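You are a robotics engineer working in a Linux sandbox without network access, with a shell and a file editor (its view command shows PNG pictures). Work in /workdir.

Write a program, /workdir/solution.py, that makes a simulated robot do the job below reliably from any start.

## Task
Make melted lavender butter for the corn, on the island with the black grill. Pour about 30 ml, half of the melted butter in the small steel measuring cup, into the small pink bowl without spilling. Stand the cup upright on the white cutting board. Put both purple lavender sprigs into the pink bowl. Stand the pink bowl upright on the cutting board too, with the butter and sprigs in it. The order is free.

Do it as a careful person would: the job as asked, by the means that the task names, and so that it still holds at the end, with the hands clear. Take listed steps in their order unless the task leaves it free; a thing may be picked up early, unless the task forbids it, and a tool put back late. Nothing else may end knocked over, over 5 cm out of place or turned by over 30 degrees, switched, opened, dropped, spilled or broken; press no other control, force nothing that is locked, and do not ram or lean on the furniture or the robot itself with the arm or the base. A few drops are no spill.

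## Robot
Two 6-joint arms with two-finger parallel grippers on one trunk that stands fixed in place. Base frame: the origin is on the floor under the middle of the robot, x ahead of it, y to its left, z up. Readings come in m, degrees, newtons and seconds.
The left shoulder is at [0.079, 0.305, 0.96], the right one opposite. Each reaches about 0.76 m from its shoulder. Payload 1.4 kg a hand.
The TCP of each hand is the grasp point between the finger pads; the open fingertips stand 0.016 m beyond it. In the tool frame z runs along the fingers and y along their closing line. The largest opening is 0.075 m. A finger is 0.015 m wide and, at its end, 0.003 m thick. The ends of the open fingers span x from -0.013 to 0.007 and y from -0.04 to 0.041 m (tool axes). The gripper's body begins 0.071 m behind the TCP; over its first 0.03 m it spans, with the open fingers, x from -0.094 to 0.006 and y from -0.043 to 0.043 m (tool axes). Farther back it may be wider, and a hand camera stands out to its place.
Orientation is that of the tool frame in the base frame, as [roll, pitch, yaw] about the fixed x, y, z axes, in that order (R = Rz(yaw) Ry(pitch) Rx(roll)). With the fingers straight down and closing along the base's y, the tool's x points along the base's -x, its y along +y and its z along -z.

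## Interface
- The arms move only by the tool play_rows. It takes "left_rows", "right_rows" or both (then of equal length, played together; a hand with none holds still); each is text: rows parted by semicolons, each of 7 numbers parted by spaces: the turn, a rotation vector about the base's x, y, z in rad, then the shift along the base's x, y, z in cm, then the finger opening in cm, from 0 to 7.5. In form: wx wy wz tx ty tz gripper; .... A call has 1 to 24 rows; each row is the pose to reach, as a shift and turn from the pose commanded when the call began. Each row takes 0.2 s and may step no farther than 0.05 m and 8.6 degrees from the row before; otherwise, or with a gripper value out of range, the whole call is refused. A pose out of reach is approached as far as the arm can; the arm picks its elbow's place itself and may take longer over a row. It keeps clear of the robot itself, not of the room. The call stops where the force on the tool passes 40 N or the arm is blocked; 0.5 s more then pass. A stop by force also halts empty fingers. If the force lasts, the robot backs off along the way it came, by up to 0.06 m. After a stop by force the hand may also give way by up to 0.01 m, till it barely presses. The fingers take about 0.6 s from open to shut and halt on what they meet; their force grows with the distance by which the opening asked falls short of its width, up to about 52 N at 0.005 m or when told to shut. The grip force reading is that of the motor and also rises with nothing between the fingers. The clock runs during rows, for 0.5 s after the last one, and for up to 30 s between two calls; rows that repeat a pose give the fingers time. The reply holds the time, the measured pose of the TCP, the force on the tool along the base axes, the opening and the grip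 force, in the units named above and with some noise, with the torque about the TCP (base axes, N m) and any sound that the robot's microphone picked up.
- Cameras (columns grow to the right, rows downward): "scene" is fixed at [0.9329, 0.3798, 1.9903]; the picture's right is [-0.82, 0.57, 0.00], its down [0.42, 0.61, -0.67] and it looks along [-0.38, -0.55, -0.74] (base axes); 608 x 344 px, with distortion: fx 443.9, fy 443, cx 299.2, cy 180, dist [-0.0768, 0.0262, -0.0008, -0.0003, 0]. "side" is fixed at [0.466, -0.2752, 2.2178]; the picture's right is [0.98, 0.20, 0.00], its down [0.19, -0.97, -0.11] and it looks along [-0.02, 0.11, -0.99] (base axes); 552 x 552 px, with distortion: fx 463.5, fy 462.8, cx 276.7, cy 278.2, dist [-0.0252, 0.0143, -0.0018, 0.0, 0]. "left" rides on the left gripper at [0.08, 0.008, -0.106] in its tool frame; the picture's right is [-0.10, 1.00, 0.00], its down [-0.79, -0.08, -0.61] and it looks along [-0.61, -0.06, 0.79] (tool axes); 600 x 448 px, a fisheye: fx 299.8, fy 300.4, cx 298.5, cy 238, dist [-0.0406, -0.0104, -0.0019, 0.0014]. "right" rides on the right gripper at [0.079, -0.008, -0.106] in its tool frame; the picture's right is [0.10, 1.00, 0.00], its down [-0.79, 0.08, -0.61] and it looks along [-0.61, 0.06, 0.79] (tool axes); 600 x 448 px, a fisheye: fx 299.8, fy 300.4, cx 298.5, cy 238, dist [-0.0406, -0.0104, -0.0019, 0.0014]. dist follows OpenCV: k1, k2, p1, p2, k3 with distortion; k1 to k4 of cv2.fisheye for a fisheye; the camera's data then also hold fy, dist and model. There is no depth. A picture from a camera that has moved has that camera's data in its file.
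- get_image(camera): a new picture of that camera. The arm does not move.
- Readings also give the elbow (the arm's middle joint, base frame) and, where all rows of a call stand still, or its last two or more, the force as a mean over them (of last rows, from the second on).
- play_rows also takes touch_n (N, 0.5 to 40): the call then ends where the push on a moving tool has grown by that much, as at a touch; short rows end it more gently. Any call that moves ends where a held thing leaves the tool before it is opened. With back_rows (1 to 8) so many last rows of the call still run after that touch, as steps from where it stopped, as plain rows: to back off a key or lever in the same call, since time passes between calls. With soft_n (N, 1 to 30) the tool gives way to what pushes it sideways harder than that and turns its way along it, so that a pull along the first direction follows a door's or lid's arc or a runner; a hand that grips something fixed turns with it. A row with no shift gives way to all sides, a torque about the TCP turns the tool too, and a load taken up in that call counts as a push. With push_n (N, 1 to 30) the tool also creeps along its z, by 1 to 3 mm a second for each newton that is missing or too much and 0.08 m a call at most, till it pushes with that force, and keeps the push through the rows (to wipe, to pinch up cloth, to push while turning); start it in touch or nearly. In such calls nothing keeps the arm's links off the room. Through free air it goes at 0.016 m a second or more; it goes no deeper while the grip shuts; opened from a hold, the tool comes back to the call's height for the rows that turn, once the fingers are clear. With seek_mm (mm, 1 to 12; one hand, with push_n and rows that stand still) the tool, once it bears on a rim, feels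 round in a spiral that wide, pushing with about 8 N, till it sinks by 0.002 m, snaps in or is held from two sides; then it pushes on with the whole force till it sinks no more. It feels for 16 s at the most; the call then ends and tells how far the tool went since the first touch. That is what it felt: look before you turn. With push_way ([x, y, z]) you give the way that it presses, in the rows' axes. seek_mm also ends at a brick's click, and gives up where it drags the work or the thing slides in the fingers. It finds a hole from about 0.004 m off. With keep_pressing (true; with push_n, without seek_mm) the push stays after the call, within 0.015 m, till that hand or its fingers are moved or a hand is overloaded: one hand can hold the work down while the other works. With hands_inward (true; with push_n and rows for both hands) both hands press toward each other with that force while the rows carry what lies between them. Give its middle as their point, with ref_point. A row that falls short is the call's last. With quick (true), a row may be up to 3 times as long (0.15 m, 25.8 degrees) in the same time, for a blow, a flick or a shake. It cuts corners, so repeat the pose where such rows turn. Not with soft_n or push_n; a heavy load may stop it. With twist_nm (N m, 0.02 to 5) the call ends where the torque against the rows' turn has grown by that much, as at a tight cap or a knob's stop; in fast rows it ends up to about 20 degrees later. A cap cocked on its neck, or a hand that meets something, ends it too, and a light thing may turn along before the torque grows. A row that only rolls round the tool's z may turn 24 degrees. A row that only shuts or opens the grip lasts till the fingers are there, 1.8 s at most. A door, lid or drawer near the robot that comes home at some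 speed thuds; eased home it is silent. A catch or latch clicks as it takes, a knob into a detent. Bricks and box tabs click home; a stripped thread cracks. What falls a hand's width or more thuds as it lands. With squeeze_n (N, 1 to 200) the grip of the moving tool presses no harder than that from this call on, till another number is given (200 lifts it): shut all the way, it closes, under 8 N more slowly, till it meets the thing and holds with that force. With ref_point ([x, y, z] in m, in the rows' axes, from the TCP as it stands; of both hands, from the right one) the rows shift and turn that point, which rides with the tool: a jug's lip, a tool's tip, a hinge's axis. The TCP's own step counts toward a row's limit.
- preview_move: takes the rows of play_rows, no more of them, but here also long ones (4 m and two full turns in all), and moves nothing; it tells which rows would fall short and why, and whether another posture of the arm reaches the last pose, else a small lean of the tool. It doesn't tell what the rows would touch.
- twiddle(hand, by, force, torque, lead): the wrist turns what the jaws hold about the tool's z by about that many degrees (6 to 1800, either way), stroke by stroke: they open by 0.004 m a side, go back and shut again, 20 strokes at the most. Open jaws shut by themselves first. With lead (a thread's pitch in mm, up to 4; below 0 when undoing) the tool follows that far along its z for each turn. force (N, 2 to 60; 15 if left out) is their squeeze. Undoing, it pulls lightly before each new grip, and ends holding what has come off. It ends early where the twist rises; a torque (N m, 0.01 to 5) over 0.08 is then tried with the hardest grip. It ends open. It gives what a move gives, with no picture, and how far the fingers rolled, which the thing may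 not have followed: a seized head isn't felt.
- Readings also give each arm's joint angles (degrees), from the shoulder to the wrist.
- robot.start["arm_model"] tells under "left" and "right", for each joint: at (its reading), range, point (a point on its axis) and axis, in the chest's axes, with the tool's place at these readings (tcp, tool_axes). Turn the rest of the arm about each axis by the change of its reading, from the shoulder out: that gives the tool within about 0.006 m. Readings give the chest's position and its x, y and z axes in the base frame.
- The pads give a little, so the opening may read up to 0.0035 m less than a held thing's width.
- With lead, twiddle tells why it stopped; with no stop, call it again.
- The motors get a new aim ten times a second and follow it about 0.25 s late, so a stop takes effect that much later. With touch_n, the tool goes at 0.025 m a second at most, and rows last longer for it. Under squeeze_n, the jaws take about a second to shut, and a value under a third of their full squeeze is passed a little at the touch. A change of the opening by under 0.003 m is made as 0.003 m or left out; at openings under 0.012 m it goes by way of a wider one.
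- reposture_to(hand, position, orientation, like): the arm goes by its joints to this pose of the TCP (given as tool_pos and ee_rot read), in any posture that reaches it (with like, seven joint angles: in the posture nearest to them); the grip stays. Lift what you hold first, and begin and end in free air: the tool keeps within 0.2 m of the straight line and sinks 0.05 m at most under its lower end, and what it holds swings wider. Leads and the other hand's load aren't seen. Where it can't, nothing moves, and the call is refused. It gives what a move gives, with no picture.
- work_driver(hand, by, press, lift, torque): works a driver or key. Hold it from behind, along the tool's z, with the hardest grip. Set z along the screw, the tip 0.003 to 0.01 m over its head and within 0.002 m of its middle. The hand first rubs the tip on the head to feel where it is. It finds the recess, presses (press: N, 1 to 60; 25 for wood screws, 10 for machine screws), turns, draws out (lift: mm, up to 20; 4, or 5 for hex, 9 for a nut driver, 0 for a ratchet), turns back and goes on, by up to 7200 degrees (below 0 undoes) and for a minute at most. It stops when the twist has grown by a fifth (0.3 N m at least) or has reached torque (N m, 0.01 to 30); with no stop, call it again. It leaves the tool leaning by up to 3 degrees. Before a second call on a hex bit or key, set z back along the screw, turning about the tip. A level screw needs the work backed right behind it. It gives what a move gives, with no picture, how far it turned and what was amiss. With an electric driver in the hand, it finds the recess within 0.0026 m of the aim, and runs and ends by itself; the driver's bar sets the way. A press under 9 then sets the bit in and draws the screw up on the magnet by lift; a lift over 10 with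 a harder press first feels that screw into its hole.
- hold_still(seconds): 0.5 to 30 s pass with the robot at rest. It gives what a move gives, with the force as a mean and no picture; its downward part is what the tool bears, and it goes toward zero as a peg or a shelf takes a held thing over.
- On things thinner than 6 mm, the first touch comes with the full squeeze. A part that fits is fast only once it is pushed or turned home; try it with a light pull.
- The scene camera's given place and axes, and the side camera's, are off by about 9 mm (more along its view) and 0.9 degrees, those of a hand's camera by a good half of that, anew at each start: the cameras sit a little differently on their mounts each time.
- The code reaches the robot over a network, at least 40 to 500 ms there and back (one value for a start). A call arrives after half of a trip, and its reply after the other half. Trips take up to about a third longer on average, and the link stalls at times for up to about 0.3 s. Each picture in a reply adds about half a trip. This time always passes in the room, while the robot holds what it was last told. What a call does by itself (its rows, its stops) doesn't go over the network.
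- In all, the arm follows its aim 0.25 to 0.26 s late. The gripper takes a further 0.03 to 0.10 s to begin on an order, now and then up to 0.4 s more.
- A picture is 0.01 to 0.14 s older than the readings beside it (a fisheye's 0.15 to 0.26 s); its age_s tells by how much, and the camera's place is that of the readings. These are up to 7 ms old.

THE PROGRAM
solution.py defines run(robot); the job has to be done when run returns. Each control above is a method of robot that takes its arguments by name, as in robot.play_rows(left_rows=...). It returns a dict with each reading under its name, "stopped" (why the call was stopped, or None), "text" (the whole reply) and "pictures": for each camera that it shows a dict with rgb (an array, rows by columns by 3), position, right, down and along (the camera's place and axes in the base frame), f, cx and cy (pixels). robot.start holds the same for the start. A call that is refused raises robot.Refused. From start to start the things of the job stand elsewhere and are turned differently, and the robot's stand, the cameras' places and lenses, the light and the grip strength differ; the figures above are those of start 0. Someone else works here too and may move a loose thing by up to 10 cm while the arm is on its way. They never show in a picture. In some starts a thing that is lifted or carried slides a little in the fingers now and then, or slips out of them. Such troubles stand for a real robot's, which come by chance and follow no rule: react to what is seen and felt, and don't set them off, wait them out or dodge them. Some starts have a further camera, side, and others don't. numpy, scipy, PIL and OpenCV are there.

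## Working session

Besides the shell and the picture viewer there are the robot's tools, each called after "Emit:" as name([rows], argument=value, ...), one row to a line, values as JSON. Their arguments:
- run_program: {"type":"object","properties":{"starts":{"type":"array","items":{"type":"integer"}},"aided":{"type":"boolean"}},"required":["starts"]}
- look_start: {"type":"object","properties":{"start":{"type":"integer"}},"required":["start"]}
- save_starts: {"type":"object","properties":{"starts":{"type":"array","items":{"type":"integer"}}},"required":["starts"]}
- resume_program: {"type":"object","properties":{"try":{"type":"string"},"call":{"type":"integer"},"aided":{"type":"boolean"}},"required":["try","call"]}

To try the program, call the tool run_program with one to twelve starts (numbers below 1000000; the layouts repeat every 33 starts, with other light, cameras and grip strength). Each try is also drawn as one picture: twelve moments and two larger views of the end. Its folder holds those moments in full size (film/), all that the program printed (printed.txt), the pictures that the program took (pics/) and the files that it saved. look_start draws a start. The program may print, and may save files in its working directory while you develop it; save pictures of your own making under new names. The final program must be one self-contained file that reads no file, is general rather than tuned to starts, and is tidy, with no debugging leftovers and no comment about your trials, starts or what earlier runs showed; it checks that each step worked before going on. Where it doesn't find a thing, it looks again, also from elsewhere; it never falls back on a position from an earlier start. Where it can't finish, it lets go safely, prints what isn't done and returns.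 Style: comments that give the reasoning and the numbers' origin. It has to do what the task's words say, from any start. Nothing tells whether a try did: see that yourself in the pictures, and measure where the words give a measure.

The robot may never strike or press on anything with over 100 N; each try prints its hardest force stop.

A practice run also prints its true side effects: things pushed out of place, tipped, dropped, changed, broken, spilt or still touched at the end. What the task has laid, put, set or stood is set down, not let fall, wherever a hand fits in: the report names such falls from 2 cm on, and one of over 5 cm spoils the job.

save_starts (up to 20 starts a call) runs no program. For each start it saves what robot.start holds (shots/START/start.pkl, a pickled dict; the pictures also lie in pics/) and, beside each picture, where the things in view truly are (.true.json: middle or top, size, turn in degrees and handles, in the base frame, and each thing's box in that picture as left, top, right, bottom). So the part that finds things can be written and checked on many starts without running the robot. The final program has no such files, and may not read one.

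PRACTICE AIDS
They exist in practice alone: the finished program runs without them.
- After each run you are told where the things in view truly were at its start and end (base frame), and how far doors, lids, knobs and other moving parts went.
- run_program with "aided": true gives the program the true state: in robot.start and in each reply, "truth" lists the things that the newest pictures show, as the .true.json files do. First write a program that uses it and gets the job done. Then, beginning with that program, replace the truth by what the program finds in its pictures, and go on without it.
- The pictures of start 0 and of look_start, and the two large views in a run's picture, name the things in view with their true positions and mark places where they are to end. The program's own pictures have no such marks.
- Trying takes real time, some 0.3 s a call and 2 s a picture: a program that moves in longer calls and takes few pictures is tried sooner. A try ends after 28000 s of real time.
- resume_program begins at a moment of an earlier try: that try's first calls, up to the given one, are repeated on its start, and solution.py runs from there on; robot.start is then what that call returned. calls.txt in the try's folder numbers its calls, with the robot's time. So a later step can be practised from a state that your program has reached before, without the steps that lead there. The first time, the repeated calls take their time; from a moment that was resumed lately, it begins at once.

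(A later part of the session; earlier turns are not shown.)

```bash
cd /workdir; cat > dev/table2.py <<'E'
import json,glob,pickle,sys,os
import numpy as np
for s in sorted(int(x) for x in os.listdir('shots')):
    st=pickle.load(open(f'shots/{s}/start.pkl','rb'))
    th={}
    for f in glob.glob(f'shots/{s}/pics/*.true.json'):
        for t in json.load(open(f))['things']:
            c=t.get('centre',t.get('top'))
            th[(t['name'],tuple(c))]=t
    o=f"{s:2d} {'S' if 'side' in st['pictures'] else '-'} "
    for (n,c),t in sorted(th.items()):
        if n=='cutting board': o+=f"B({c[0]:.2f},{c[1]:.2f}) "
        if n=='lavender sprig': o+=f"s({c[0]:.2f},{c[1]:.2f},{t['yaw']:.0f}) "
        if n=='measuring cup': o+=f"C({c[0]:.2f},{c[1]:.2f},{t['yaw']:.0f}) "
        if n=='small bowl': o+=f"b({c[0]:.2f},{c[1]:.2f})"
    print(o)
E
python3 dev/table2.py | tail -20
cat > dev/mont.py <<'E'
import sys,cv2,numpy as np
def mont(files,out,cols,scale=1,labels=None):
    ims=[cv2.imread(f) if isinstance(f,str) else f for f in files]
    ims=[cv2.resize(i,None,fx=scale,fy=scale,interpolation=cv2.INTER_AREA if scale<1 else cv2.INTER_CUBIC) for i in ims]
    h=max(i.shape[0] for i in ims); w=max(i.shape[1] for i in ims)
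    rows=(len(ims)+cols-1)//cols
    M=np.zeros((rows*h,cols*w,3),np.uint8)
    for k,i in enumerate(ims):
        r,c=divmod(k,cols); M[r*h:r*h+i.shape[0],c*w:c*w+i.shape[1]]=i
        if labels: cv2.putText(M,str(labels[k]),(c*w+3,r*h+14),0,0.5,(0,255,255),1)
    cv2.imwrite(out,M)
if __name__=='__main__':
    mont(sys.argv[4:],sys.argv[1],int(sys.argv[2]),float(sys.argv[3]),[f.split('/')[-1][:-4] if 'shots' not in f else f.split('/')[1] for f in sys.argv[4:]])
E
python3 dev/mont.py /tmp/a.png 3 1 shots/{1,2,3,4,5,6,7,8,9,10,11,12}/pics/000_scene.png
python3 dev/mont.py /tmp/b.png 3 1 shots/{1,2,4,7,9,16}/pics/000_side.png
```

```text
20 S B(0.72,0.50) s(0.34,0.73,-20) s(0.36,0.82,-171) C(0.43,0.50,-79) b(0.48,0.71)
21 S B(0.72,-0.40) s(0.33,-0.14,-20) s(0.39,-0.21,94) C(0.46,-0.46,-163) b(0.49,-0.15)
22 S B(0.72,-0.45) s(0.34,-0.26,-153) s(0.34,-0.17,-163) C(0.46,-0.45,134) b(0.48,-0.24)
23 S B(0.72,-0.20) s(0.33,0.02,-170) s(0.39,0.10,-178) C(0.44,-0.21,-71) b(0.48,0.01)
24 S B(0.72,-0.40) s(0.34,-0.16,3) s(0.34,-0.11,4) C(0.50,-0.39,-75) b(0.48,-0.19)
25 S B(0.72,-0.40) s(0.33,-0.10,11) s(0.33,-0.20,9) C(0.43,-0.39,92) b(0.48,-0.19)
26 S B(0.77,-0.15) s(0.39,0.08,-7) s(0.45,0.17,179) C(0.49,-0.15,-57) b(0.53,0.06)
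27 S B(0.77,-0.15) s(0.40,0.09,40) s(0.44,0.17,0) C(0.52,-0.14,-32) b(0.53,0.06)
28 S B(0.72,-0.45) s(0.33,-0.18,-172) s(0.36,-0.21,-180) C(0.44,-0.53,-99) b(0.48,-0.24)
29 S B(0.72,-0.50) s(0.34,-0.22,14) s(0.36,-0.26,-180) C(0.50,-0.54,-77) b(0.48,-0.29)
30 S B(0.72,-0.45) s(0.33,-0.15,-180) s(0.33,-0.23,138) C(0.45,-0.48,64) b(0.48,-0.24)
31 S B(0.72,-0.30) s(0.31,-0.04,-62) s(0.37,-0.18,89) C(0.47,-0.28,-118) b(0.48,-0.05)
32 S B(0.72,0.40) s(0.33,0.70,-169) s(0.34,0.62,-44) C(0.45,0.43,-58) b(0.48,0.61)
33 S B(0.72,-0.40) s(0.32,-0.19,44) s(0.38,-0.24,-85) C(0.48,-0.48,-86) b(0.48,-0.19)
34 S B(0.72,-0.30) s(0.32,-0.12,-18) s(0.38,-0.09,-80) C(0.45,-0.40,-159) b(0.48,-0.09)
35 S B(0.72,0.50) s(0.33,0.81,-7) s(0.35,0.72,54) C(0.45,0.53,-3) b(0.48,0.71)
36 S B(0.72,-0.45) s(0.33,-0.17,12) s(0.38,-0.27,81) C(0.47,-0.47,-10) b(0.48,-0.24)
37 S B(0.72,-0.50) s(0.33,-0.18,-7) s(0.34,-0.23,-2) C(0.45,-0.48,92) b(0.48,-0.29)
38 S B(0.72,-0.40) s(0.33,-0.08,2) s(0.37,-0.19,97) C(0.51,-0.41,-83) b(0.48,-0.23)
39 S B(0.72,0.50) s(0.34,0.73,-40) s(0.34,0.81,176) C(0.42,0.52,77) b(0.48,0.71)
```

View /tmp/a.png

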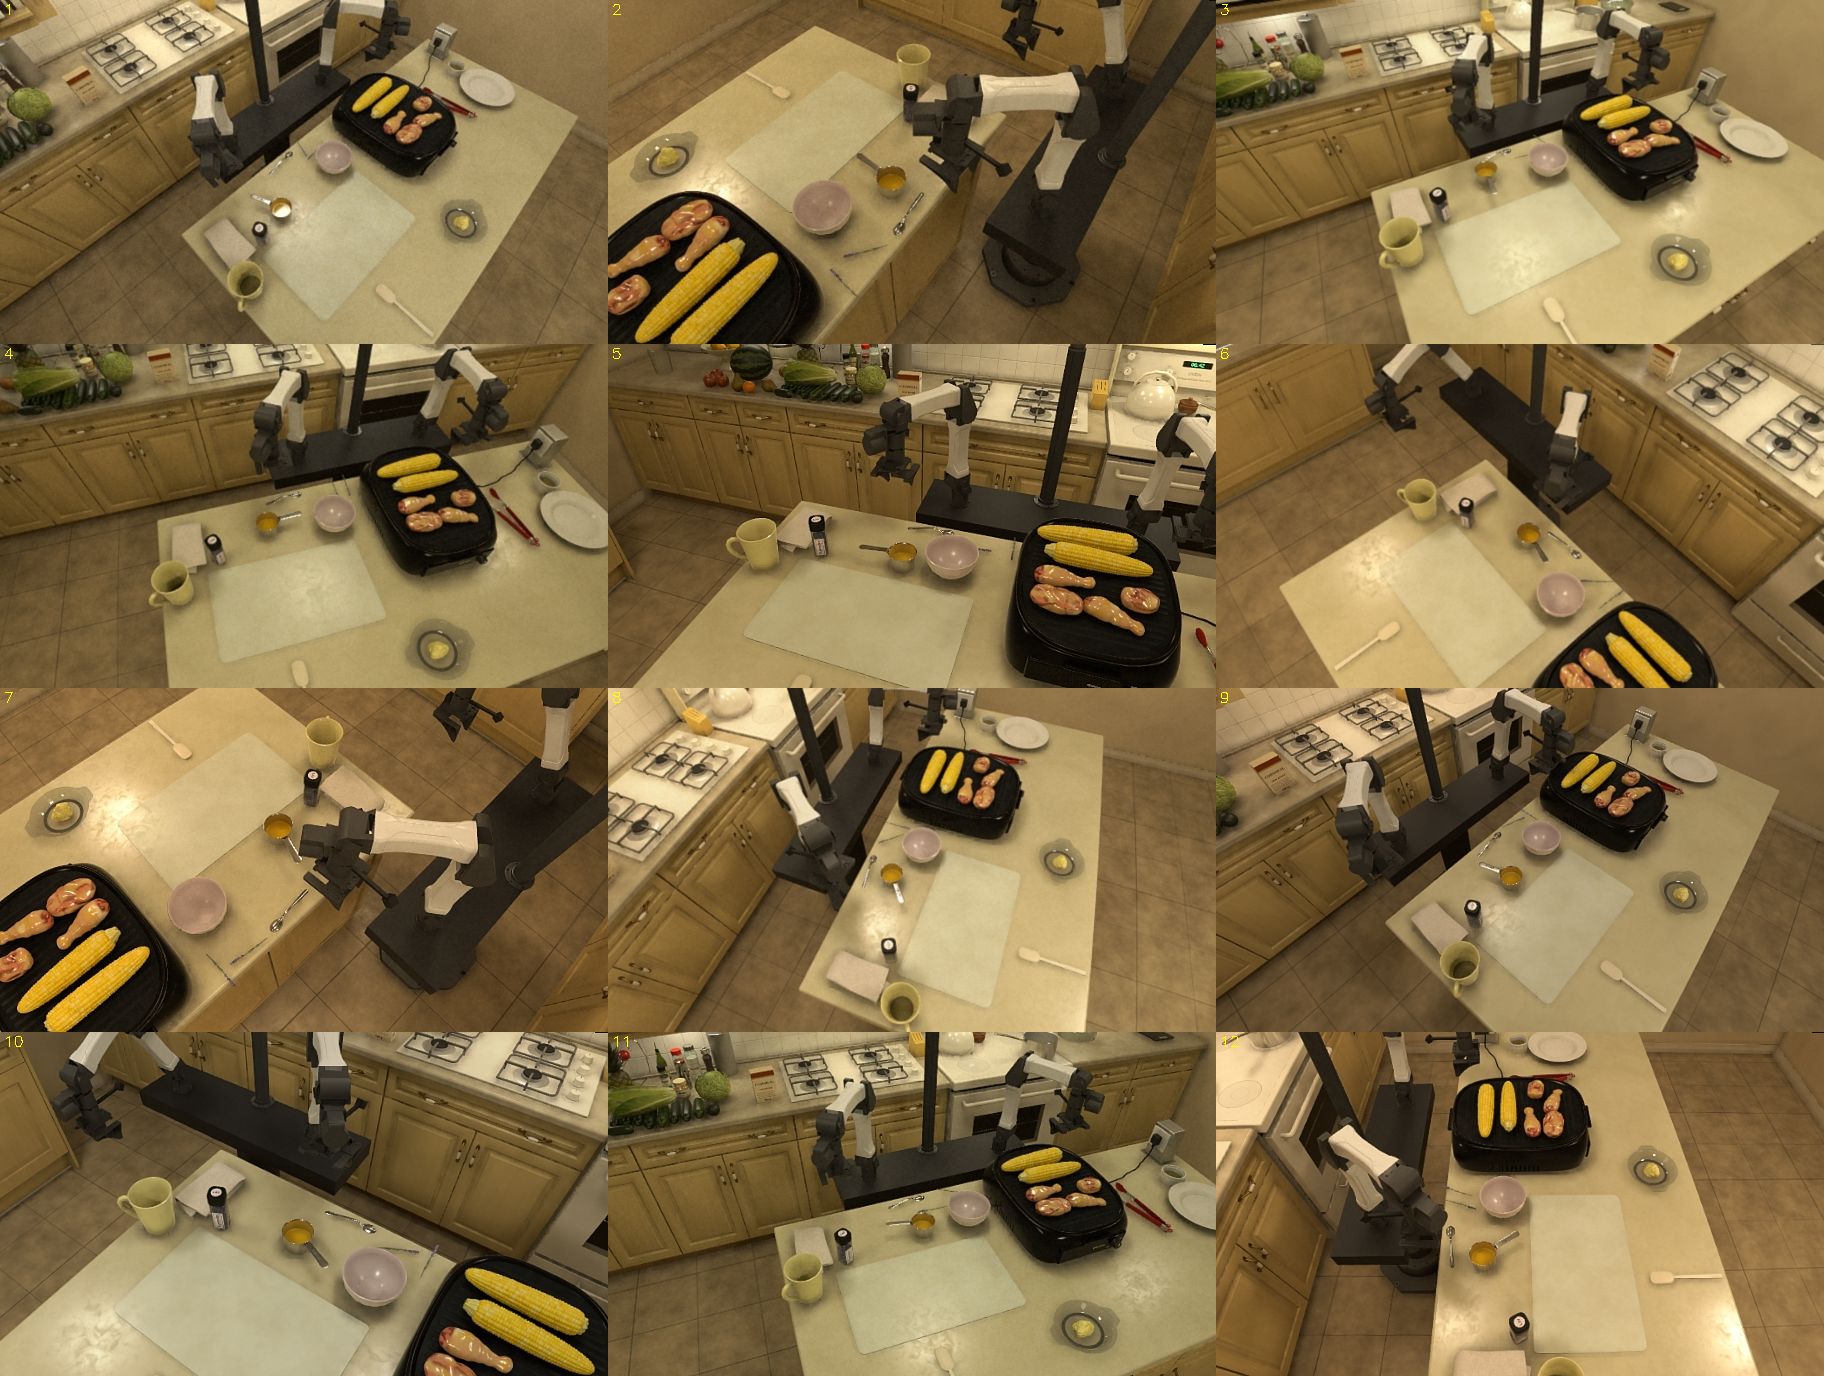

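View /tmp/b.png

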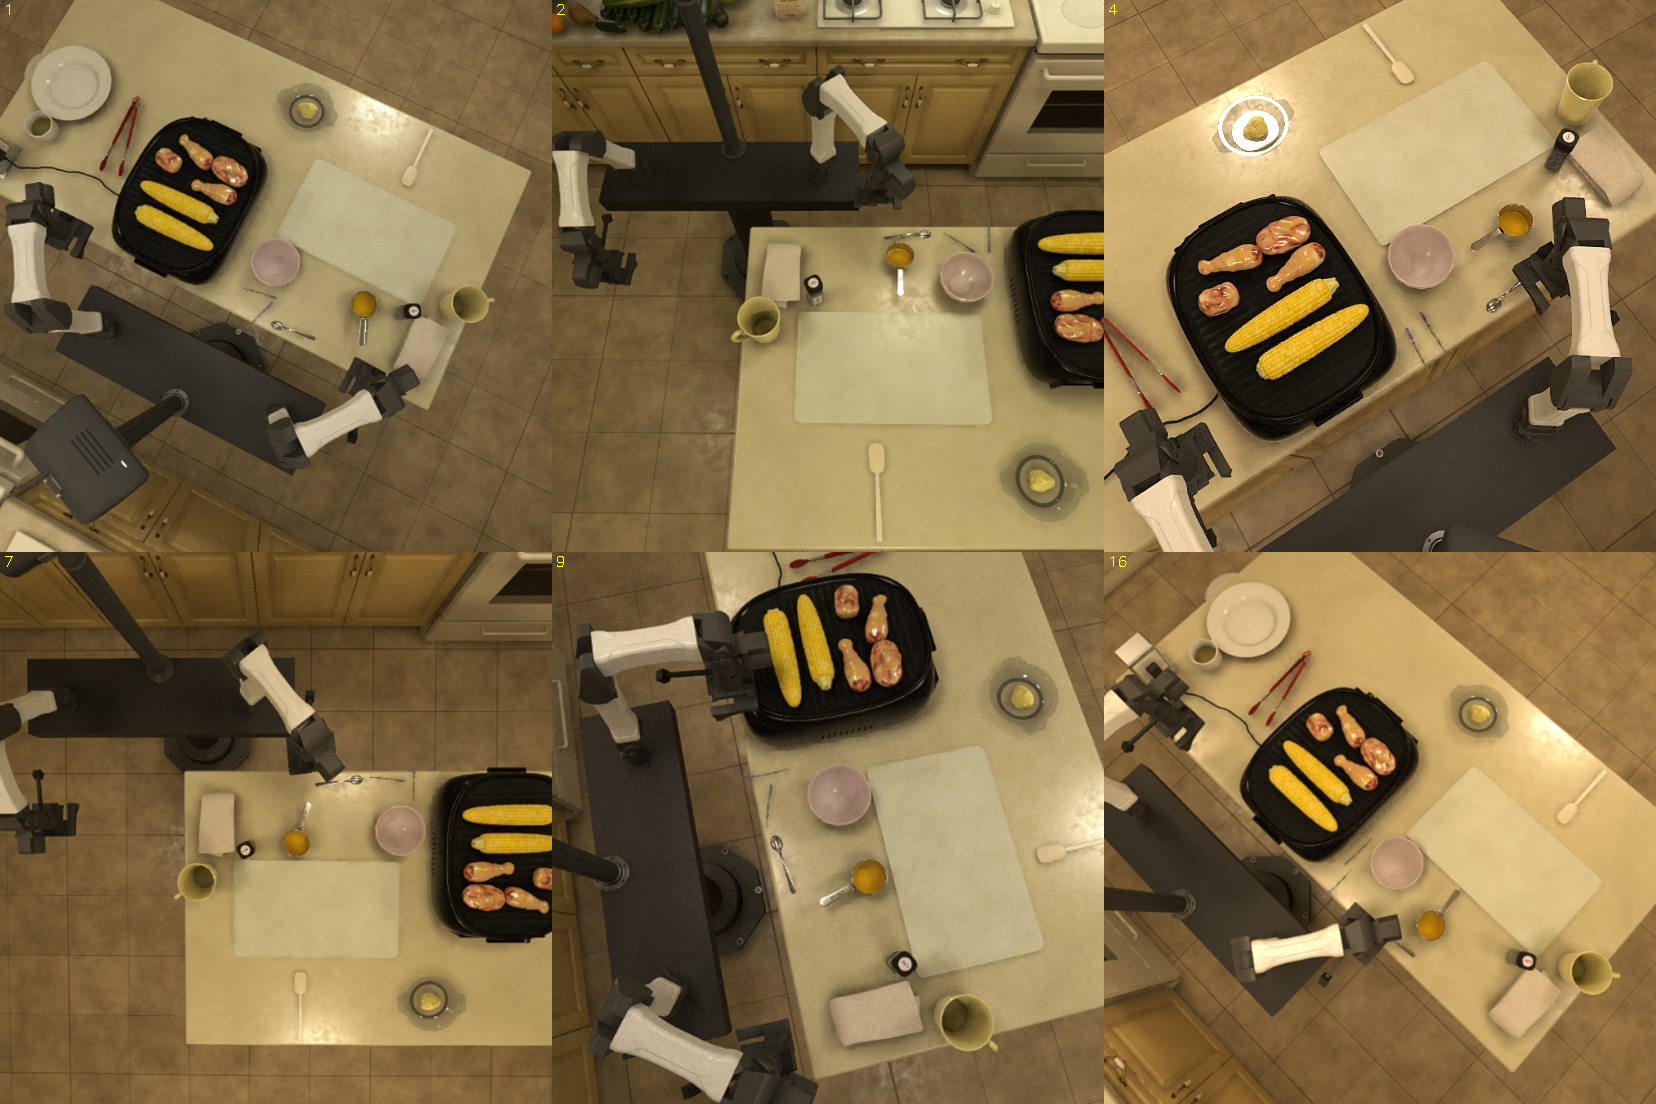

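```bash
cd /workdir; cat > dev/crop.py <<'E'
import json,cv2,sys,numpy as np
sys.path.insert(0,'dev')
from mont import mont
def crops(name,cam,starts,pad=14,size=300):
    out=[];lab=[]
    for s in starts:
        im=cv2.imread(f'shots/{s}/pics/000_{cam}.png')
        for t in json.load(open(f'shots/{s}/pics/000_{cam}.true.json'))['things']:
            if t['name']==name and 'box' in t:
                l,tp,r,b=t['box']; cx,cy=(l+r)/2,(tp+b)/2; h=max(r-l,b-tp)/2+pad
                c=cv2.getRectSubPix(im,(int(2*h),int(2*h)),(cx,cy))
                out.append(cv2.resize(c,(size,size),interpolation=cv2.INTER_CUBIC)); lab.append(f'{s}{cam}')
    return out,lab
if __name__=='__main__':
    o=[];l=[]
    for cam in sys.argv[2].split(','):
        a,b=crops(sys.argv[1],cam,[int(x) for x in sys.argv[3].split(',')]); o+=a;l+=b
    mont(o,'/tmp/a.png',6,1,l)
E
python3 dev/crop.py "measuring cup" scene,side,right 0,1,2,4,5,10,11,14
```

```text
(no output)
```

View /tmp/a.png

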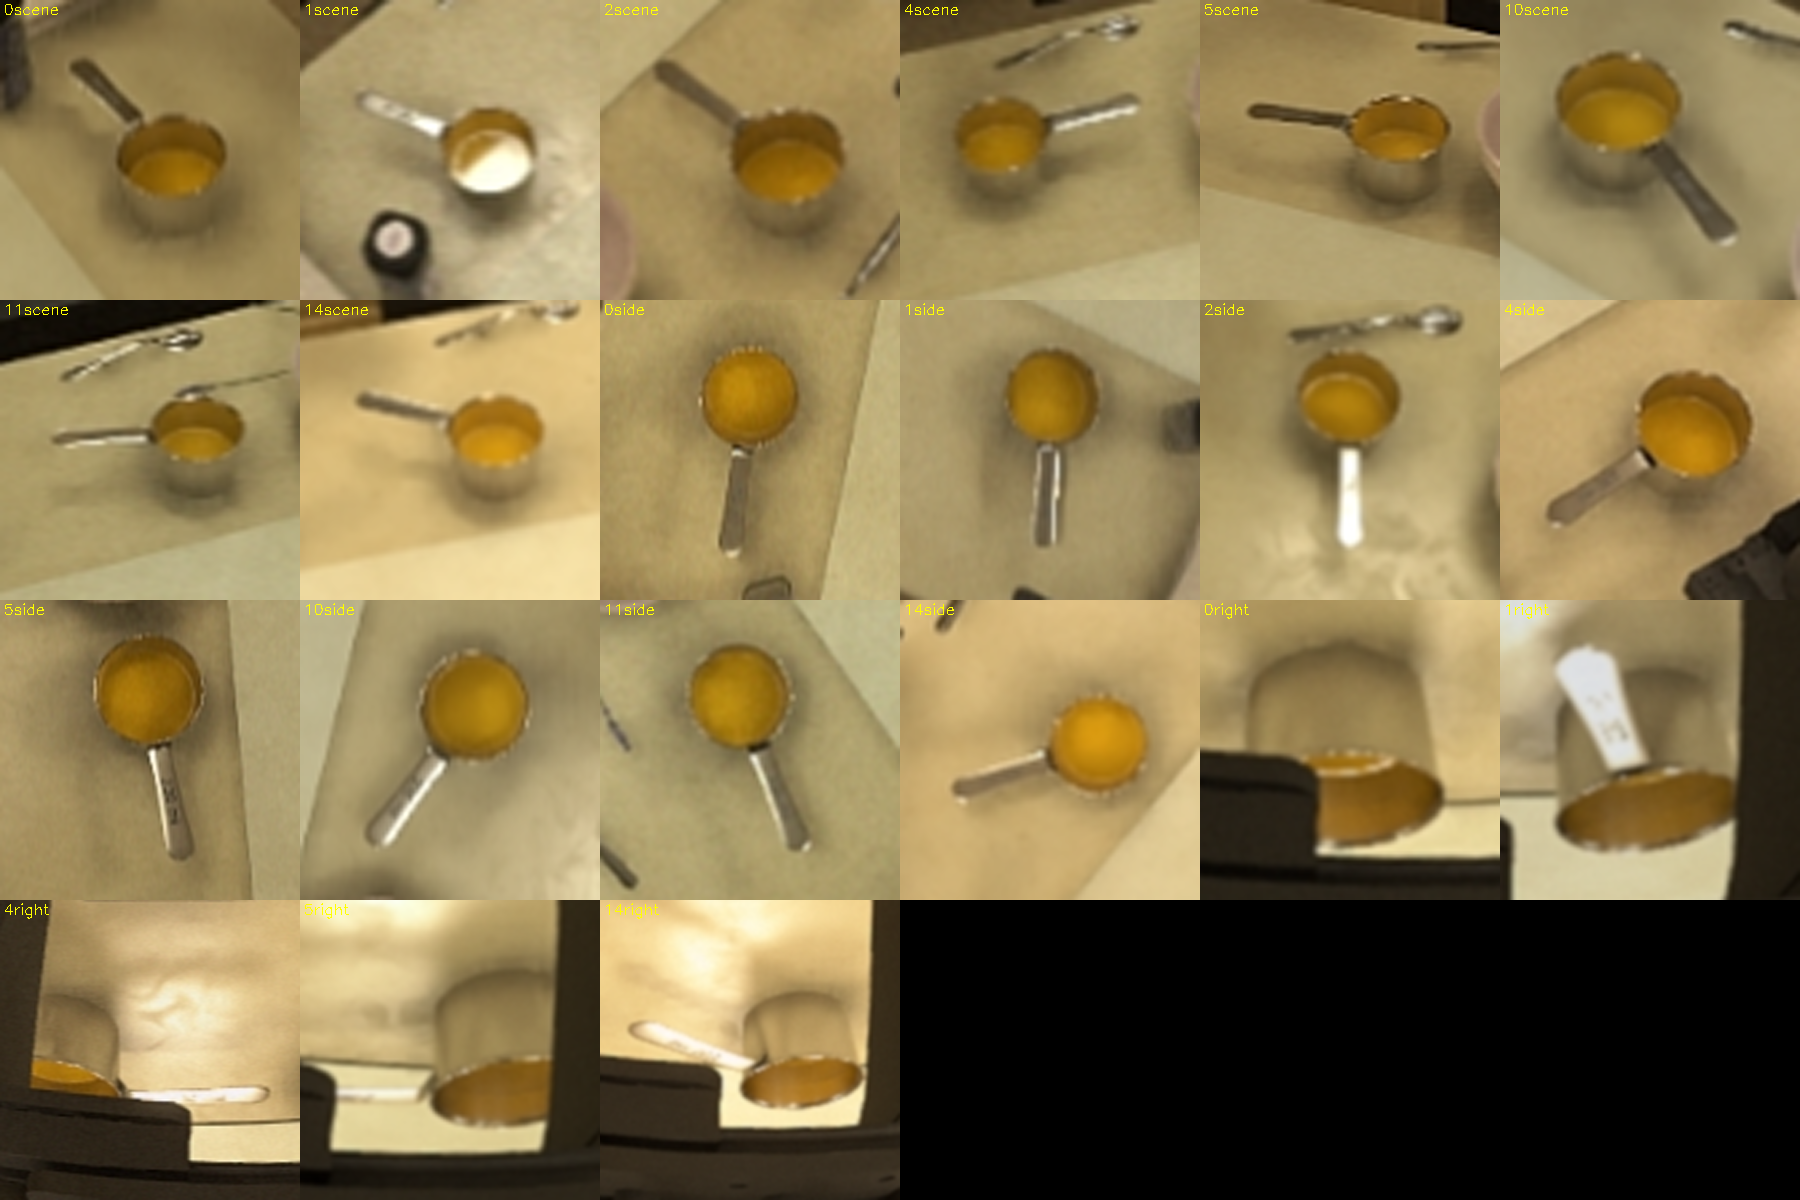

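Emit:
look_start(start=2)

```text
t: 0.0
left_tool_pos: [0.2364, 0.4628, 1.0344]
left_ee_rot: [179.5, -0.2, -179.7]
left_ft_force: [-0.1, -0.2, 0.6]
left_torque: [-0.01, 0.0, 0.04]
left_width: 0.075
left_gripper_force: 0.1
left_joint angles: [-36.2, 1.4, 0.0, 90.8, 87.7, 90.5, -35.9]
left_elbow: [0.081, 0.315, 1.2238]
right_tool_pos: [0.3975, -0.3, 0.8848]
right_ee_rot: [-179.7, 0.2, -179.6]
right_ft_force: [-0.1, -0.5, 0.3]
right_torque: [-0.03, -0.04, 0.0]
right_width: 0.075
right_gripper_force: 0.0
right_joint angles: [0.2, 26.7, 0.0, 93.4, 59.7, 90.3, -0.2]
right_elbow: [0.1989, -0.2999, 1.1961]
chest position: [0.0001, 0.0002, 0.96]
chest axes: [[1.0, 0.0, 0.0], [0.0, 1.0, 0.0], [0.0, 0.0, 1.0]]
pictures: runs/003_start2/pics/000_scene.png, runs/003_start2/pics/000_right.png, runs/003_start2/pics/000_left.png, runs/003_start2/pics/000_side.png
```

```bash
cd /workdir; cat > solution.py <<'E'
import time, json, os, sys
import numpy as np
def run(robot):
    print(os.getcwd(), sys.version)
    print([m for m in dir(robot) if not m.startswith('_')])
    print(json.dumps(robot.start['truth']))
    t=time.time()
    r=robot.play_rows(right_rows=";".join(f"0 0 0 {i*0.5} 0 {i*1.5} 7.5" for i in range(1,11)))
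    print(time.time()-t, r.keys(), list(r['pictures']))
    print(r['text'])
    t=time.time()
    r=robot.get_image(camera='right')
    print(time.time()-t, r.keys(), list(r['pictures']))
    print(r['text'])
    t=time.time()
    r=robot.hold_still(seconds=1)
    print(time.time()-t, r.keys(), list(r['pictures']))
    print(r['text'])
    r=robot.preview_move(right_rows="0 0 0 50 0 0 7.5")
    print(r)
E
```

```text
(no output)
```

Emit:
run_program(starts=[0], aided=true)

```text
start 0: the program ran to its end; ended at 3 s after 4 calls; force stops 0; side effects: none; picture: runs/004_start0/film.png
truly, at the start (base frame, m): measuring cup middle [0.478, -0.483, 0.946], turned -86.0 degrees; small bowl middle [0.484, -0.192, 0.957], turned 90.0 degrees; cutting board top [0.716, -0.402, 0.924], turned 90.0 degrees; lavender sprig middle [0.32, -0.194, 0.924], turned 44.0 degrees; pink bowl top [0.484, -0.192, 0.927], turned 90.0 degrees; lavender sprig middle [0.38, -0.239, 0.924], turned -85.0 degrees; teaspoon middle [0.325, -0.333, 0.928], turned -83.0 degrees; electric grill cord middle [0.449, 0.534, 0.93]; corn cob middle [0.428, 0.098, 1.077], turned -90.0 degrees; jar cap middle [0.525, -0.609, 1.032], turned 117.0 degrees; lavender jar middle [0.525, -0.609, 0.976], turned 117.0 degrees; dish towel middle [0.449, -0.704, 0.938], its own corners [[0.524, -0.667, 0.934], [0.523, -0.738, 0.927], [0.542, -0.737, 0.939], [0.554, -0.69, 0.926]], 20% lying open; corn cob middle [0.504, 0.126, 1.076], turned 90.0 degrees; chicken thigh middle [0.603, 0.218, 1.066]; grill plate middle [0.542, 0.128, 1.048], turned 90.0 degrees; electric grill plug middle [0.4, 0.733, 1.015], turned 0.0 degrees
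truly, at the end (base frame, m): measuring cup middle [0.478, -0.483, 0.946], turned -86.0 degrees; small bowl middle [0.484, -0.192, 0.957], turned 90.0 degrees; cutting board top [0.716, -0.402, 0.924], turned 90.0 degrees; lavender sprig middle [0.32, -0.194, 0.924], turned 44.0 degrees; pink bowl top [0.484, -0.192, 0.927], turned 90.0 degrees; lavender sprig middle [0.38, -0.239, 0.924], turned -85.0 degrees; teaspoon middle [0.325, -0.333, 0.928], turned -83.0 degrees; electric grill cord middle [0.449, 0.534, 0.93]; corn cob middle [0.428, 0.098, 1.077], turned -90.0 degrees; jar cap middle [0.525, -0.609, 1.032], turned 117.0 degrees; lavender jar middle [0.525, -0.609, 0.976], turned 117.0 degrees; dish towel middle [0.449, -0.704, 0.938], its own corners [[0.524, -0.667, 0.934], [0.523, -0.738, 0.927], [0.542, -0.737, 0.939], [0.554, -0.69, 0.926]], 20% lying open; corn cob middle [0.504, 0.126, 1.076], turned 90.0 degrees; chicken thigh middle [0.603, 0.218, 1.066]; grill plate middle [0.542, 0.128, 1.048], turned 90.0 degrees; electric grill plug middle [0.4, 0.733, 1.015], turned 0.0 degrees
, 'truth': [{'name': 'measuring cup', 'centre': [0.478, -0.483, 0.946], 'size': [0.165, 0.078, 0.052], 'yaw': -86.0, 'tilt': 0, 'foot_top_z': [0.92, 0.972], 'handles': [[0.481, -0.532, 0.97]]}, {'name': 'small bowl', 'centre': [0.484, -0.192, 0.957], 'size': [0.145, 0.141, 0.074], 'yaw': 90.0, 'tilt': 0, 'foot_top_z': [0.92, 0.994]}, {'name': 'cutting board', 'top': [0.716, -0.402, 0.924], 'size': [0.46, 0.26], 'yaw': 90.0}, {'name': 'lavender sprig', 'centre': [0.32, -0.194, 0.924], 'size': [0.114, 0.008, 0.009], 'yaw': 44.0, 'tilt': 0, 'foot_top_z': [0.92, 0.929]}, {'name': 'pink bowl', 'top': [0.484, -0.192, 0.927], 'size': [0.051, 0.051], 'yaw': 90.0}, {'name': 'lavender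 sprig', 'centre': [0.38, -0.239, 0.924], 'size': [0.114, 0.008, 0.009], 'yaw': -85.0, 'tilt': 0, 'foot_top_z': [0.92, 0.929]}, {'name': 'teaspoon', 'centre': [0.325, -0.333, 0.928], 'size': [0.147, 0.028, 0.016], 'yaw': -83.0, 'tilt': 1, 'foot_top_z': [0.919, 0.936]}, {'name': 'electric grill cord', 'centre': [0.449, 0.534, 0.93], 'corners': [[0.399, 0.721, 0.949], [0.482, 0.306, 0.955], [0.482, 0.306, 0.955], [0.401, 0.722, 0.971]], 'top_z': 0.985}, {'name': 'corn cob', 'centre': [0.428, 0.098, 1.077], 'size': [0.242, 0.056, 0.056], 'yaw': -90.0, 'tilt': 2, 'foot_top_z': [1.045, 1.108]}, {'name': 'jar cap', 'centre': [0.525, -0.609, 1.032], 'size': [0.046, 0.044, 0.027], 'yaw': 117.0, 'tilt': 0, 'foot_top_z': [1.018, 1.045]}, {'name': 'lavender jar', 'centre': [0.525, -0.609, 0.976], 'size': [0.041, 0.041, 0.112], 'yaw': 117.0, 'tilt': 0, 'foot_top_z': [0.92, 1.032]}, {'name': 'dish towel', 'centre': [0.449, -0.704, 0.938], 'corners': [[0.362, -0.656, 0.925], [0.371, -0.748, 0.953], [0.539, -0.757, 0.934], [0.537, -0.652, 0.936]], 'top_z': 0.96, 'own_corners': [[0.524, -0.667, 0.934], [0.523, -0.738, 0.927], [0.542, -0.737, 0.939], [0.554, -0.69, 0.926]], 'lies_open': 0.2}, {'name': 'corn cob', 'centre': [0.504, 0.126, 1.076], 'size': [0.25, 0.054, 0.054], 'yaw': 90.0, 'tilt': 2, 'foot_top_z': [1.045, 1.107]}, {'name': 'chicken thigh', 'centre': [0.603, 0.218, 1.066], 'corners': [[0.58, 0.184, 1.06], [0.615, 0.18, 1.061], [0.623, 0.245, 1.078], [0.589, 0.251, 1.06]], 'top_z': 1.086}, {'name': 'grill plate', 'centre': [0.542, 0.128, 1.048], 'size': [0.36, 0.462, 0.016], 'yaw': 90.0, 'tilt': 0, 'foot_top_z': [1.04, 1.056]}, {'name': 'electric grill plug', 'centre': [0.4, 0.733, 1.015], 'size': [0.036, 0.04, 0.043], 'yaw': 0.0, 'tilt': 90, 'foot_top_z': [0.995, 1.035]}],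 'pictures': {}}
```

```bash
cd /workdir; ls -R runs/004_start0; cut -c1-420 runs/004_start0/printed.txt; cat runs/004_start0/calls.txt | cut -c1-300
```

```text
runs/004_start0:
calls.txt
film
film.png
pics
printed.txt
solution.py

runs/004_start0/film:
00_0s.png
01_0s.png
02_0s.png
03_0s.png
04_0s.png
05_0s.png
06_3s.png
07_3s.png
08_3s.png
09_3s.png
10_3s.png
11_3s.png

runs/004_start0/pics:
000_left.json
000_left.png
000_right.json
000_right.png
000_scene.json
000_scene.png
000_side.json
000_side.png
002_right.json
002_right.png
/workdir/runs/004_start0 3.13.15 (main, Aug  5 2026, 12:25:43) [GCC 15.3.0]
['Refused', 'start']
[{"name": "measuring cup", "centre": [0.478, -0.483, 0.946], "size": [0.165, 0.078, 0.052], "yaw": -86.0, "tilt": 0, "foot_top_z": [0.92, 0.972], "handles": [[0.481, -0.532, 0.97]]}, {"name": "small bowl", "centre": [0.484, -0.192, 0.957], "size": [0.145, 0.141, 0.074], "yaw": 90.0, "tilt": 0, "foot_top_z": [0.92, 0.994]}, {"name": "cutting board", "top": [0.716, -0.402, 0.924], "size": [0.46, 0.26], "yaw": 90.0}, {"
0.4480712413787842 dict_keys(['stopped', 'text', 't', 'left_tool_pos', 'left_ee_rot', 'left_ft_force', 'left_torque', 'left_width', 'left_gripper_force', 'left_joint angles', 'left_elbow', 'right_tool_pos', 'right_ee_rot', 'right_ft_force', 'right_torque', 'right_width', 'right_gripper_force', 'right_joint angles', 'right_elbow', 'right hand out of reach, approached as far as the arm can', "right joints allow a turn 
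t: 0.8
left_tool_pos: [0.2926, 0.3756, 1.0333]
left_ee_rot: [-179.7, 0.2, 179.4]
left_ft_force: [0.2, 0.5, -0.5]
left_torque: [0.01, 0.0, 0.0]
left_width: 0.0749
left_gripper_force: 0.1
left_joint angles: [-15.4, 4.1, 0.0, 88.1, 87.6, 89.6, -16.0]
left_elbow: [0.0981, 0.31, 1.2231]
right_tool_pos: [0.2365, -0.4623, 1.0347]
right_ee_rot: [-179.7, -0.1, 179.9]
right_ft_force: [-3.2, 1.4, -3.4]
right_torque: [0.0, 0.0, -0.02]
right_width: 0.0749
right_gripper_force: 0.0
right_joint angles: [-36.2, 1.4, 0.0, 90.7, 87.8, 90.3, -36.1]
right_elbow: [0.0809, -0.3148, 1.2241]
right hand out of reach, approached as far as the arm can: row 1 (row 1: joint 4 at its end (1 is at the shoulder); short by 0.015 m and 0.0 degrees)
right joints allow a turn about the tool's z of: [150.0, -60.0]
chest position: [-0.0001, -0.0002, 0.9601]
chest axes: [[1.0, 0.0, 0.0], [0.0, 1.0, 0.0], [0.0, 0.0, 1.0]]
0.8432941436767578 dict_keys(['stopped', 'text', 'taken', 'truth', 'pictures']) ['right']
taken
0.4928455352783203 dict_keys(['stopped', 'text', 't', 'left_tool_pos', 'left_ee_rot', 'left_ft_force', 'left_mean force', 'left_torque', 'left_width', 'left_gripper_force', 'left_joint angles', 'left_elbow', 'right_tool_pos', 'right_ee_rot', 'right_ft_force', 'right_mean force', 'right_torque', 'right_width', 'right_gripper_force', 'right_joint angles', 'right_elbow', 'chest position', 'chest axes', 'truth', 'picture
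t: 2.5
left_tool_pos: [0.2926, 0.3756, 1.0333]
left_ee_rot: [-179.7, 0.2, 179.4]
left_ft_force: [-0.8, 0.1, 0.2]
left_mean force: [0.09, -0.13, 0.12]
left_torque: [0.0, 0.01, -0.02]
left_width: 0.0749
left_gripper_force: 0.0
left_joint angles: [-15.4, 4.1, 0.0, 88.1, 87.6, 89.6, -16.0]
left_elbow: [0.0981, 0.31, 1.2231]
right_tool_pos: [0.2366, -0.4624, 1.0347]
right_ee_rot: [-179.6, -0.1, 179.9]
right_ft_force: [-1.6, 2.0, -2.3]
right_mean force: [-2.16, 0.92, -2.12]
right_torque: [0.0, -0.02, 0.0]
right_width: 0.0749
right_gripper_force: 0.1
right_joint angles: [-36.2, 1.4, 0.0, 90.7, 87.8, 90.3, -36.1]
right_elbow: [0.0809, -0.3148, 1.2241]
chest position: [-0.0001, -0.0002, 0.9601]
chest axes: [[1.0, 0.0, 0.0], [0.0, 1.0, 0.0], [0.0, 0.0, 1.0]]
{'stopped': None, 'text': 'right hand would fall short: row 1 (row 1: joint 4 at its end (1 is at the shoulder); short by 0.46 m and 0.0 degrees; no clear posture reaches the last pose from here)', 'right hand would fall short': 'row 1 (row 1: joint 4 at its end (1 is at the shoulder); short by 0.46 m and 0.0 degrees; no clear posture reaches the last pose from here)', 'truth': [{'name': 'measuring cup', 'centre': [0
1 0.8 s play_rows
2 0.9 s get_image
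3 2.5 s hold_still
4 2.6 s preview_move
```

```bash
cd /workdir; cat > dev/kin0.py <<'E'
import pickle,numpy as np
from scipy.spatial.transform import Rotation as Rot
np.set_printoptions(precision=4,suppress=True,linewidth=150)
def zero(m):
    at=np.radians(m['at']); P=np.array(m['point']); A=np.array(m['axis']); tcp=np.array(m['tcp']); R=np.array(m['tool_axes']).T
    goal=np.radians([0,0,0,90,90,90,0])
    P=P.copy();A=A.copy()
    for j in (0,1,3,4,5,6):
        r=Rot.from_rotvec(A[j]/np.linalg.norm(A[j])*(goal[j]-at[j])).as_matrix()
        for k in range(j+1,7):
            P[k]=P[j]+r@(P[k]-P[j]); A[k]=r@A[k]
        tcp=P[j]+r@(tcp-P[j]); R=r@R
    return P,A,tcp,R
for s in (0,2):
    st=pickle.load(open(f'shots/{s}/start.pkl','rb'))
    for h in('left','right'):
        P,A,t,R=zero(st['arm_model'][h]); print(s,h);print(np.c_[P,A]);print(t,R.ravel())
for s in range(6):
    st=pickle.load(open(f'shots/{s}/start.pkl','rb'))
    for h in('left','right'):
        p=st['pictures'][h]; R=Rot.from_euler('xyz',st[h+'_ee_rot'],degrees=True).as_matrix()
        print(s,h,R.T@(p['position']-st[h+'_tool_pos']),R.T@p['along'],R.T@p['right'],p['f'],p['fy'],p['cx'],p['cy'],p['dist'],p['rgb'].shape)
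E
python3 dev/kin0.py
```

```text
0 left
[[ 0.06    0.3    -0.0409  0.      0.     -1.    ]
 [ 0.08    0.3    -0.      0.      1.      0.    ]
 [ 0.08    0.3    -0.      0.      0.      0.    ]
 [ 0.08    0.2999  0.264   0.      1.      0.    ]
 [ 0.325   0.2999  0.324   0.      1.      0.    ]
 [ 0.3645  0.3     0.25    1.     -0.     -0.    ]
 [ 0.325   0.3     0.2147  0.      0.      1.    ]]
[0.2809 0.3    0.0838] [-1.     -0.0001 -0.     -0.0001  1.     -0.      0.0001  0.     -1.    ]
0 right
[[ 0.06   -0.3    -0.0409  0.      0.      1.    ]
 [ 0.08   -0.3     0.      0.      0.9999  0.    ]
 [ 0.08   -0.3     0.      0.      0.      0.    ]
 [ 0.0799 -0.3     0.264   0.      0.9999 -0.    ]
 [ 0.325  -0.2999  0.324   0.      0.9999 -0.    ]
 [ 0.3645 -0.3     0.2501 -1.      0.     -0.    ]
 [ 0.325  -0.3     0.2147  0.     -0.     -1.    ]]
[ 0.281  -0.3     0.0837] [-1.     -0.0001  0.     -0.0001  1.     -0.     -0.     -0.     -1.    ]
2 left
[[ 0.06    0.3    -0.0409  0.      0.     -1.    ]
 [ 0.08    0.3     0.     -0.      0.9999  0.    ]
 [ 0.08    0.3     0.      0.      0.      0.    ]
 [ 0.08    0.3     0.264  -0.      0.9999  0.    ]
 [ 0.325   0.3     0.3239 -0.      0.9999 -0.    ]
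 [ 0.3645  0.3     0.25    1.      0.     -0.0001]
 [ 0.325   0.3     0.2146  0.0001  0.      1.    ]]
[0.2811 0.3    0.0837] [-1.      0.     -0.0001  0.      1.0001 -0.     -0.     -0.     -1.    ]
2 right
[[ 0.06   -0.3    -0.0409  0.      0.      1.    ]
 [ 0.08   -0.3     0.      0.      1.      0.    ]
 [ 0.08   -0.3     0.      0.      0.      0.    ]
 [ 0.08   -0.2999  0.264   0.      1.     -0.    ]
 [ 0.3251 -0.3     0.324   0.      1.     -0.    ]
 [ 0.3645 -0.3     0.25   -1.      0.      0.    ]
 [ 0.325  -0.3     0.2147 -0.0001 -0.0001 -1.    ]]
[ 0.281  -0.3     0.0838] [-1.     -0.     -0.0001  0.      1.     -0.0001  0.0001 -0.     -1.    ]
0 left [ 0.0793  0.0075 -0.1065] [-0.61   -0.0597  0.7901] [-0.0973  0.9953  0.0002] 299.8 300.4 298.5 238.0 [-0.0406 -0.0104 -0.0019  0.0014] (448, 600, 3)
0 right [ 0.0798 -0.0079 -0.1062] [-0.6094  0.0596  0.7906] [0.0975 0.9953 0.0001] 299.8 300.4 298.5 238.0 [-0.0406 -0.0104 -0.0019  0.0014] (448, 600, 3)
1 left [ 0.0798  0.0078 -0.1064] [-0.6096 -0.0601  0.7905] [-0.0974  0.9952  0.0007] 299.8 300.4 298.5 238.0 [-0.0406 -0.0104 -0.0019  0.0014] (448, 600, 3)
1 right [ 0.0799 -0.0076 -0.1062] [-0.6098  0.0598  0.7903] [0.0985 0.9951 0.0007] 299.8 300.4 298.5 238.0 [-0.0406 -0.0104 -0.0019  0.0014] (448, 600, 3)
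2 left [ 0.0796  0.0076 -0.1067] [-0.6093 -0.0592  0.7908] [-0.097   0.9952 -0.0004] 299.8 300.4 298.5 238.0 [-0.0406 -0.0104 -0.0019  0.0014] (448, 600, 3)
2 right [ 0.0793 -0.0082 -0.1061] [-0.6091  0.0612  0.7908] [ 0.099   0.9951 -0.0008] 299.8 300.4 298.5 238.0 [-0.0406 -0.0104 -0.0019  0.0014] (448, 600, 3)
3 left [ 0.0796  0.0083 -0.1062] [-0.6086 -0.0598  0.7913] [-0.0993  0.9951 -0.0012] 299.8 300.4 298.5 238.0 [-0.0406 -0.0104 -0.0019  0.0014] (448, 600, 3)
3 right [ 0.0799 -0.0077 -0.1061] [-0.6095  0.0597  0.7906] [ 0.0961  0.9954 -0.0012] 299.8 300.4 298.5 238.0 [-0.0406 -0.0104 -0.0019  0.0014] (448, 600, 3)
4 left [ 0.0794  0.0078 -0.1064] [-0.6092 -0.0588  0.7908] [-0.0975  0.9952 -0.0011] 299.8 300.4 298.5 238.0 [-0.0406 -0.0104 -0.0019  0.0014] (448, 600, 3)
4 right [ 0.08   -0.0077 -0.1064] [-0.6092  0.0596  0.7907] [0.0974 0.9952 0.0001] 299.8 300.4 298.5 238.0 [-0.0406 -0.0104 -0.0019  0.0014] (448, 600, 3)
5 left [ 0.0795  0.0079 -0.1062] [-0.6088 -0.0603  0.7911] [-0.0981  0.9951  0.0003] 299.8 300.4 298.5 238.0 [-0.0406 -0.0104 -0.0019  0.0014] (448, 600, 3)
5 right [ 0.0799 -0.0077 -0.1061] [-0.6091  0.0589  0.7908] [0.097  0.9952 0.0005] 299.8 300.4 298.5 238.0 [-0.0406 -0.0104 -0.0019  0.0014] (448, 600, 3)
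```

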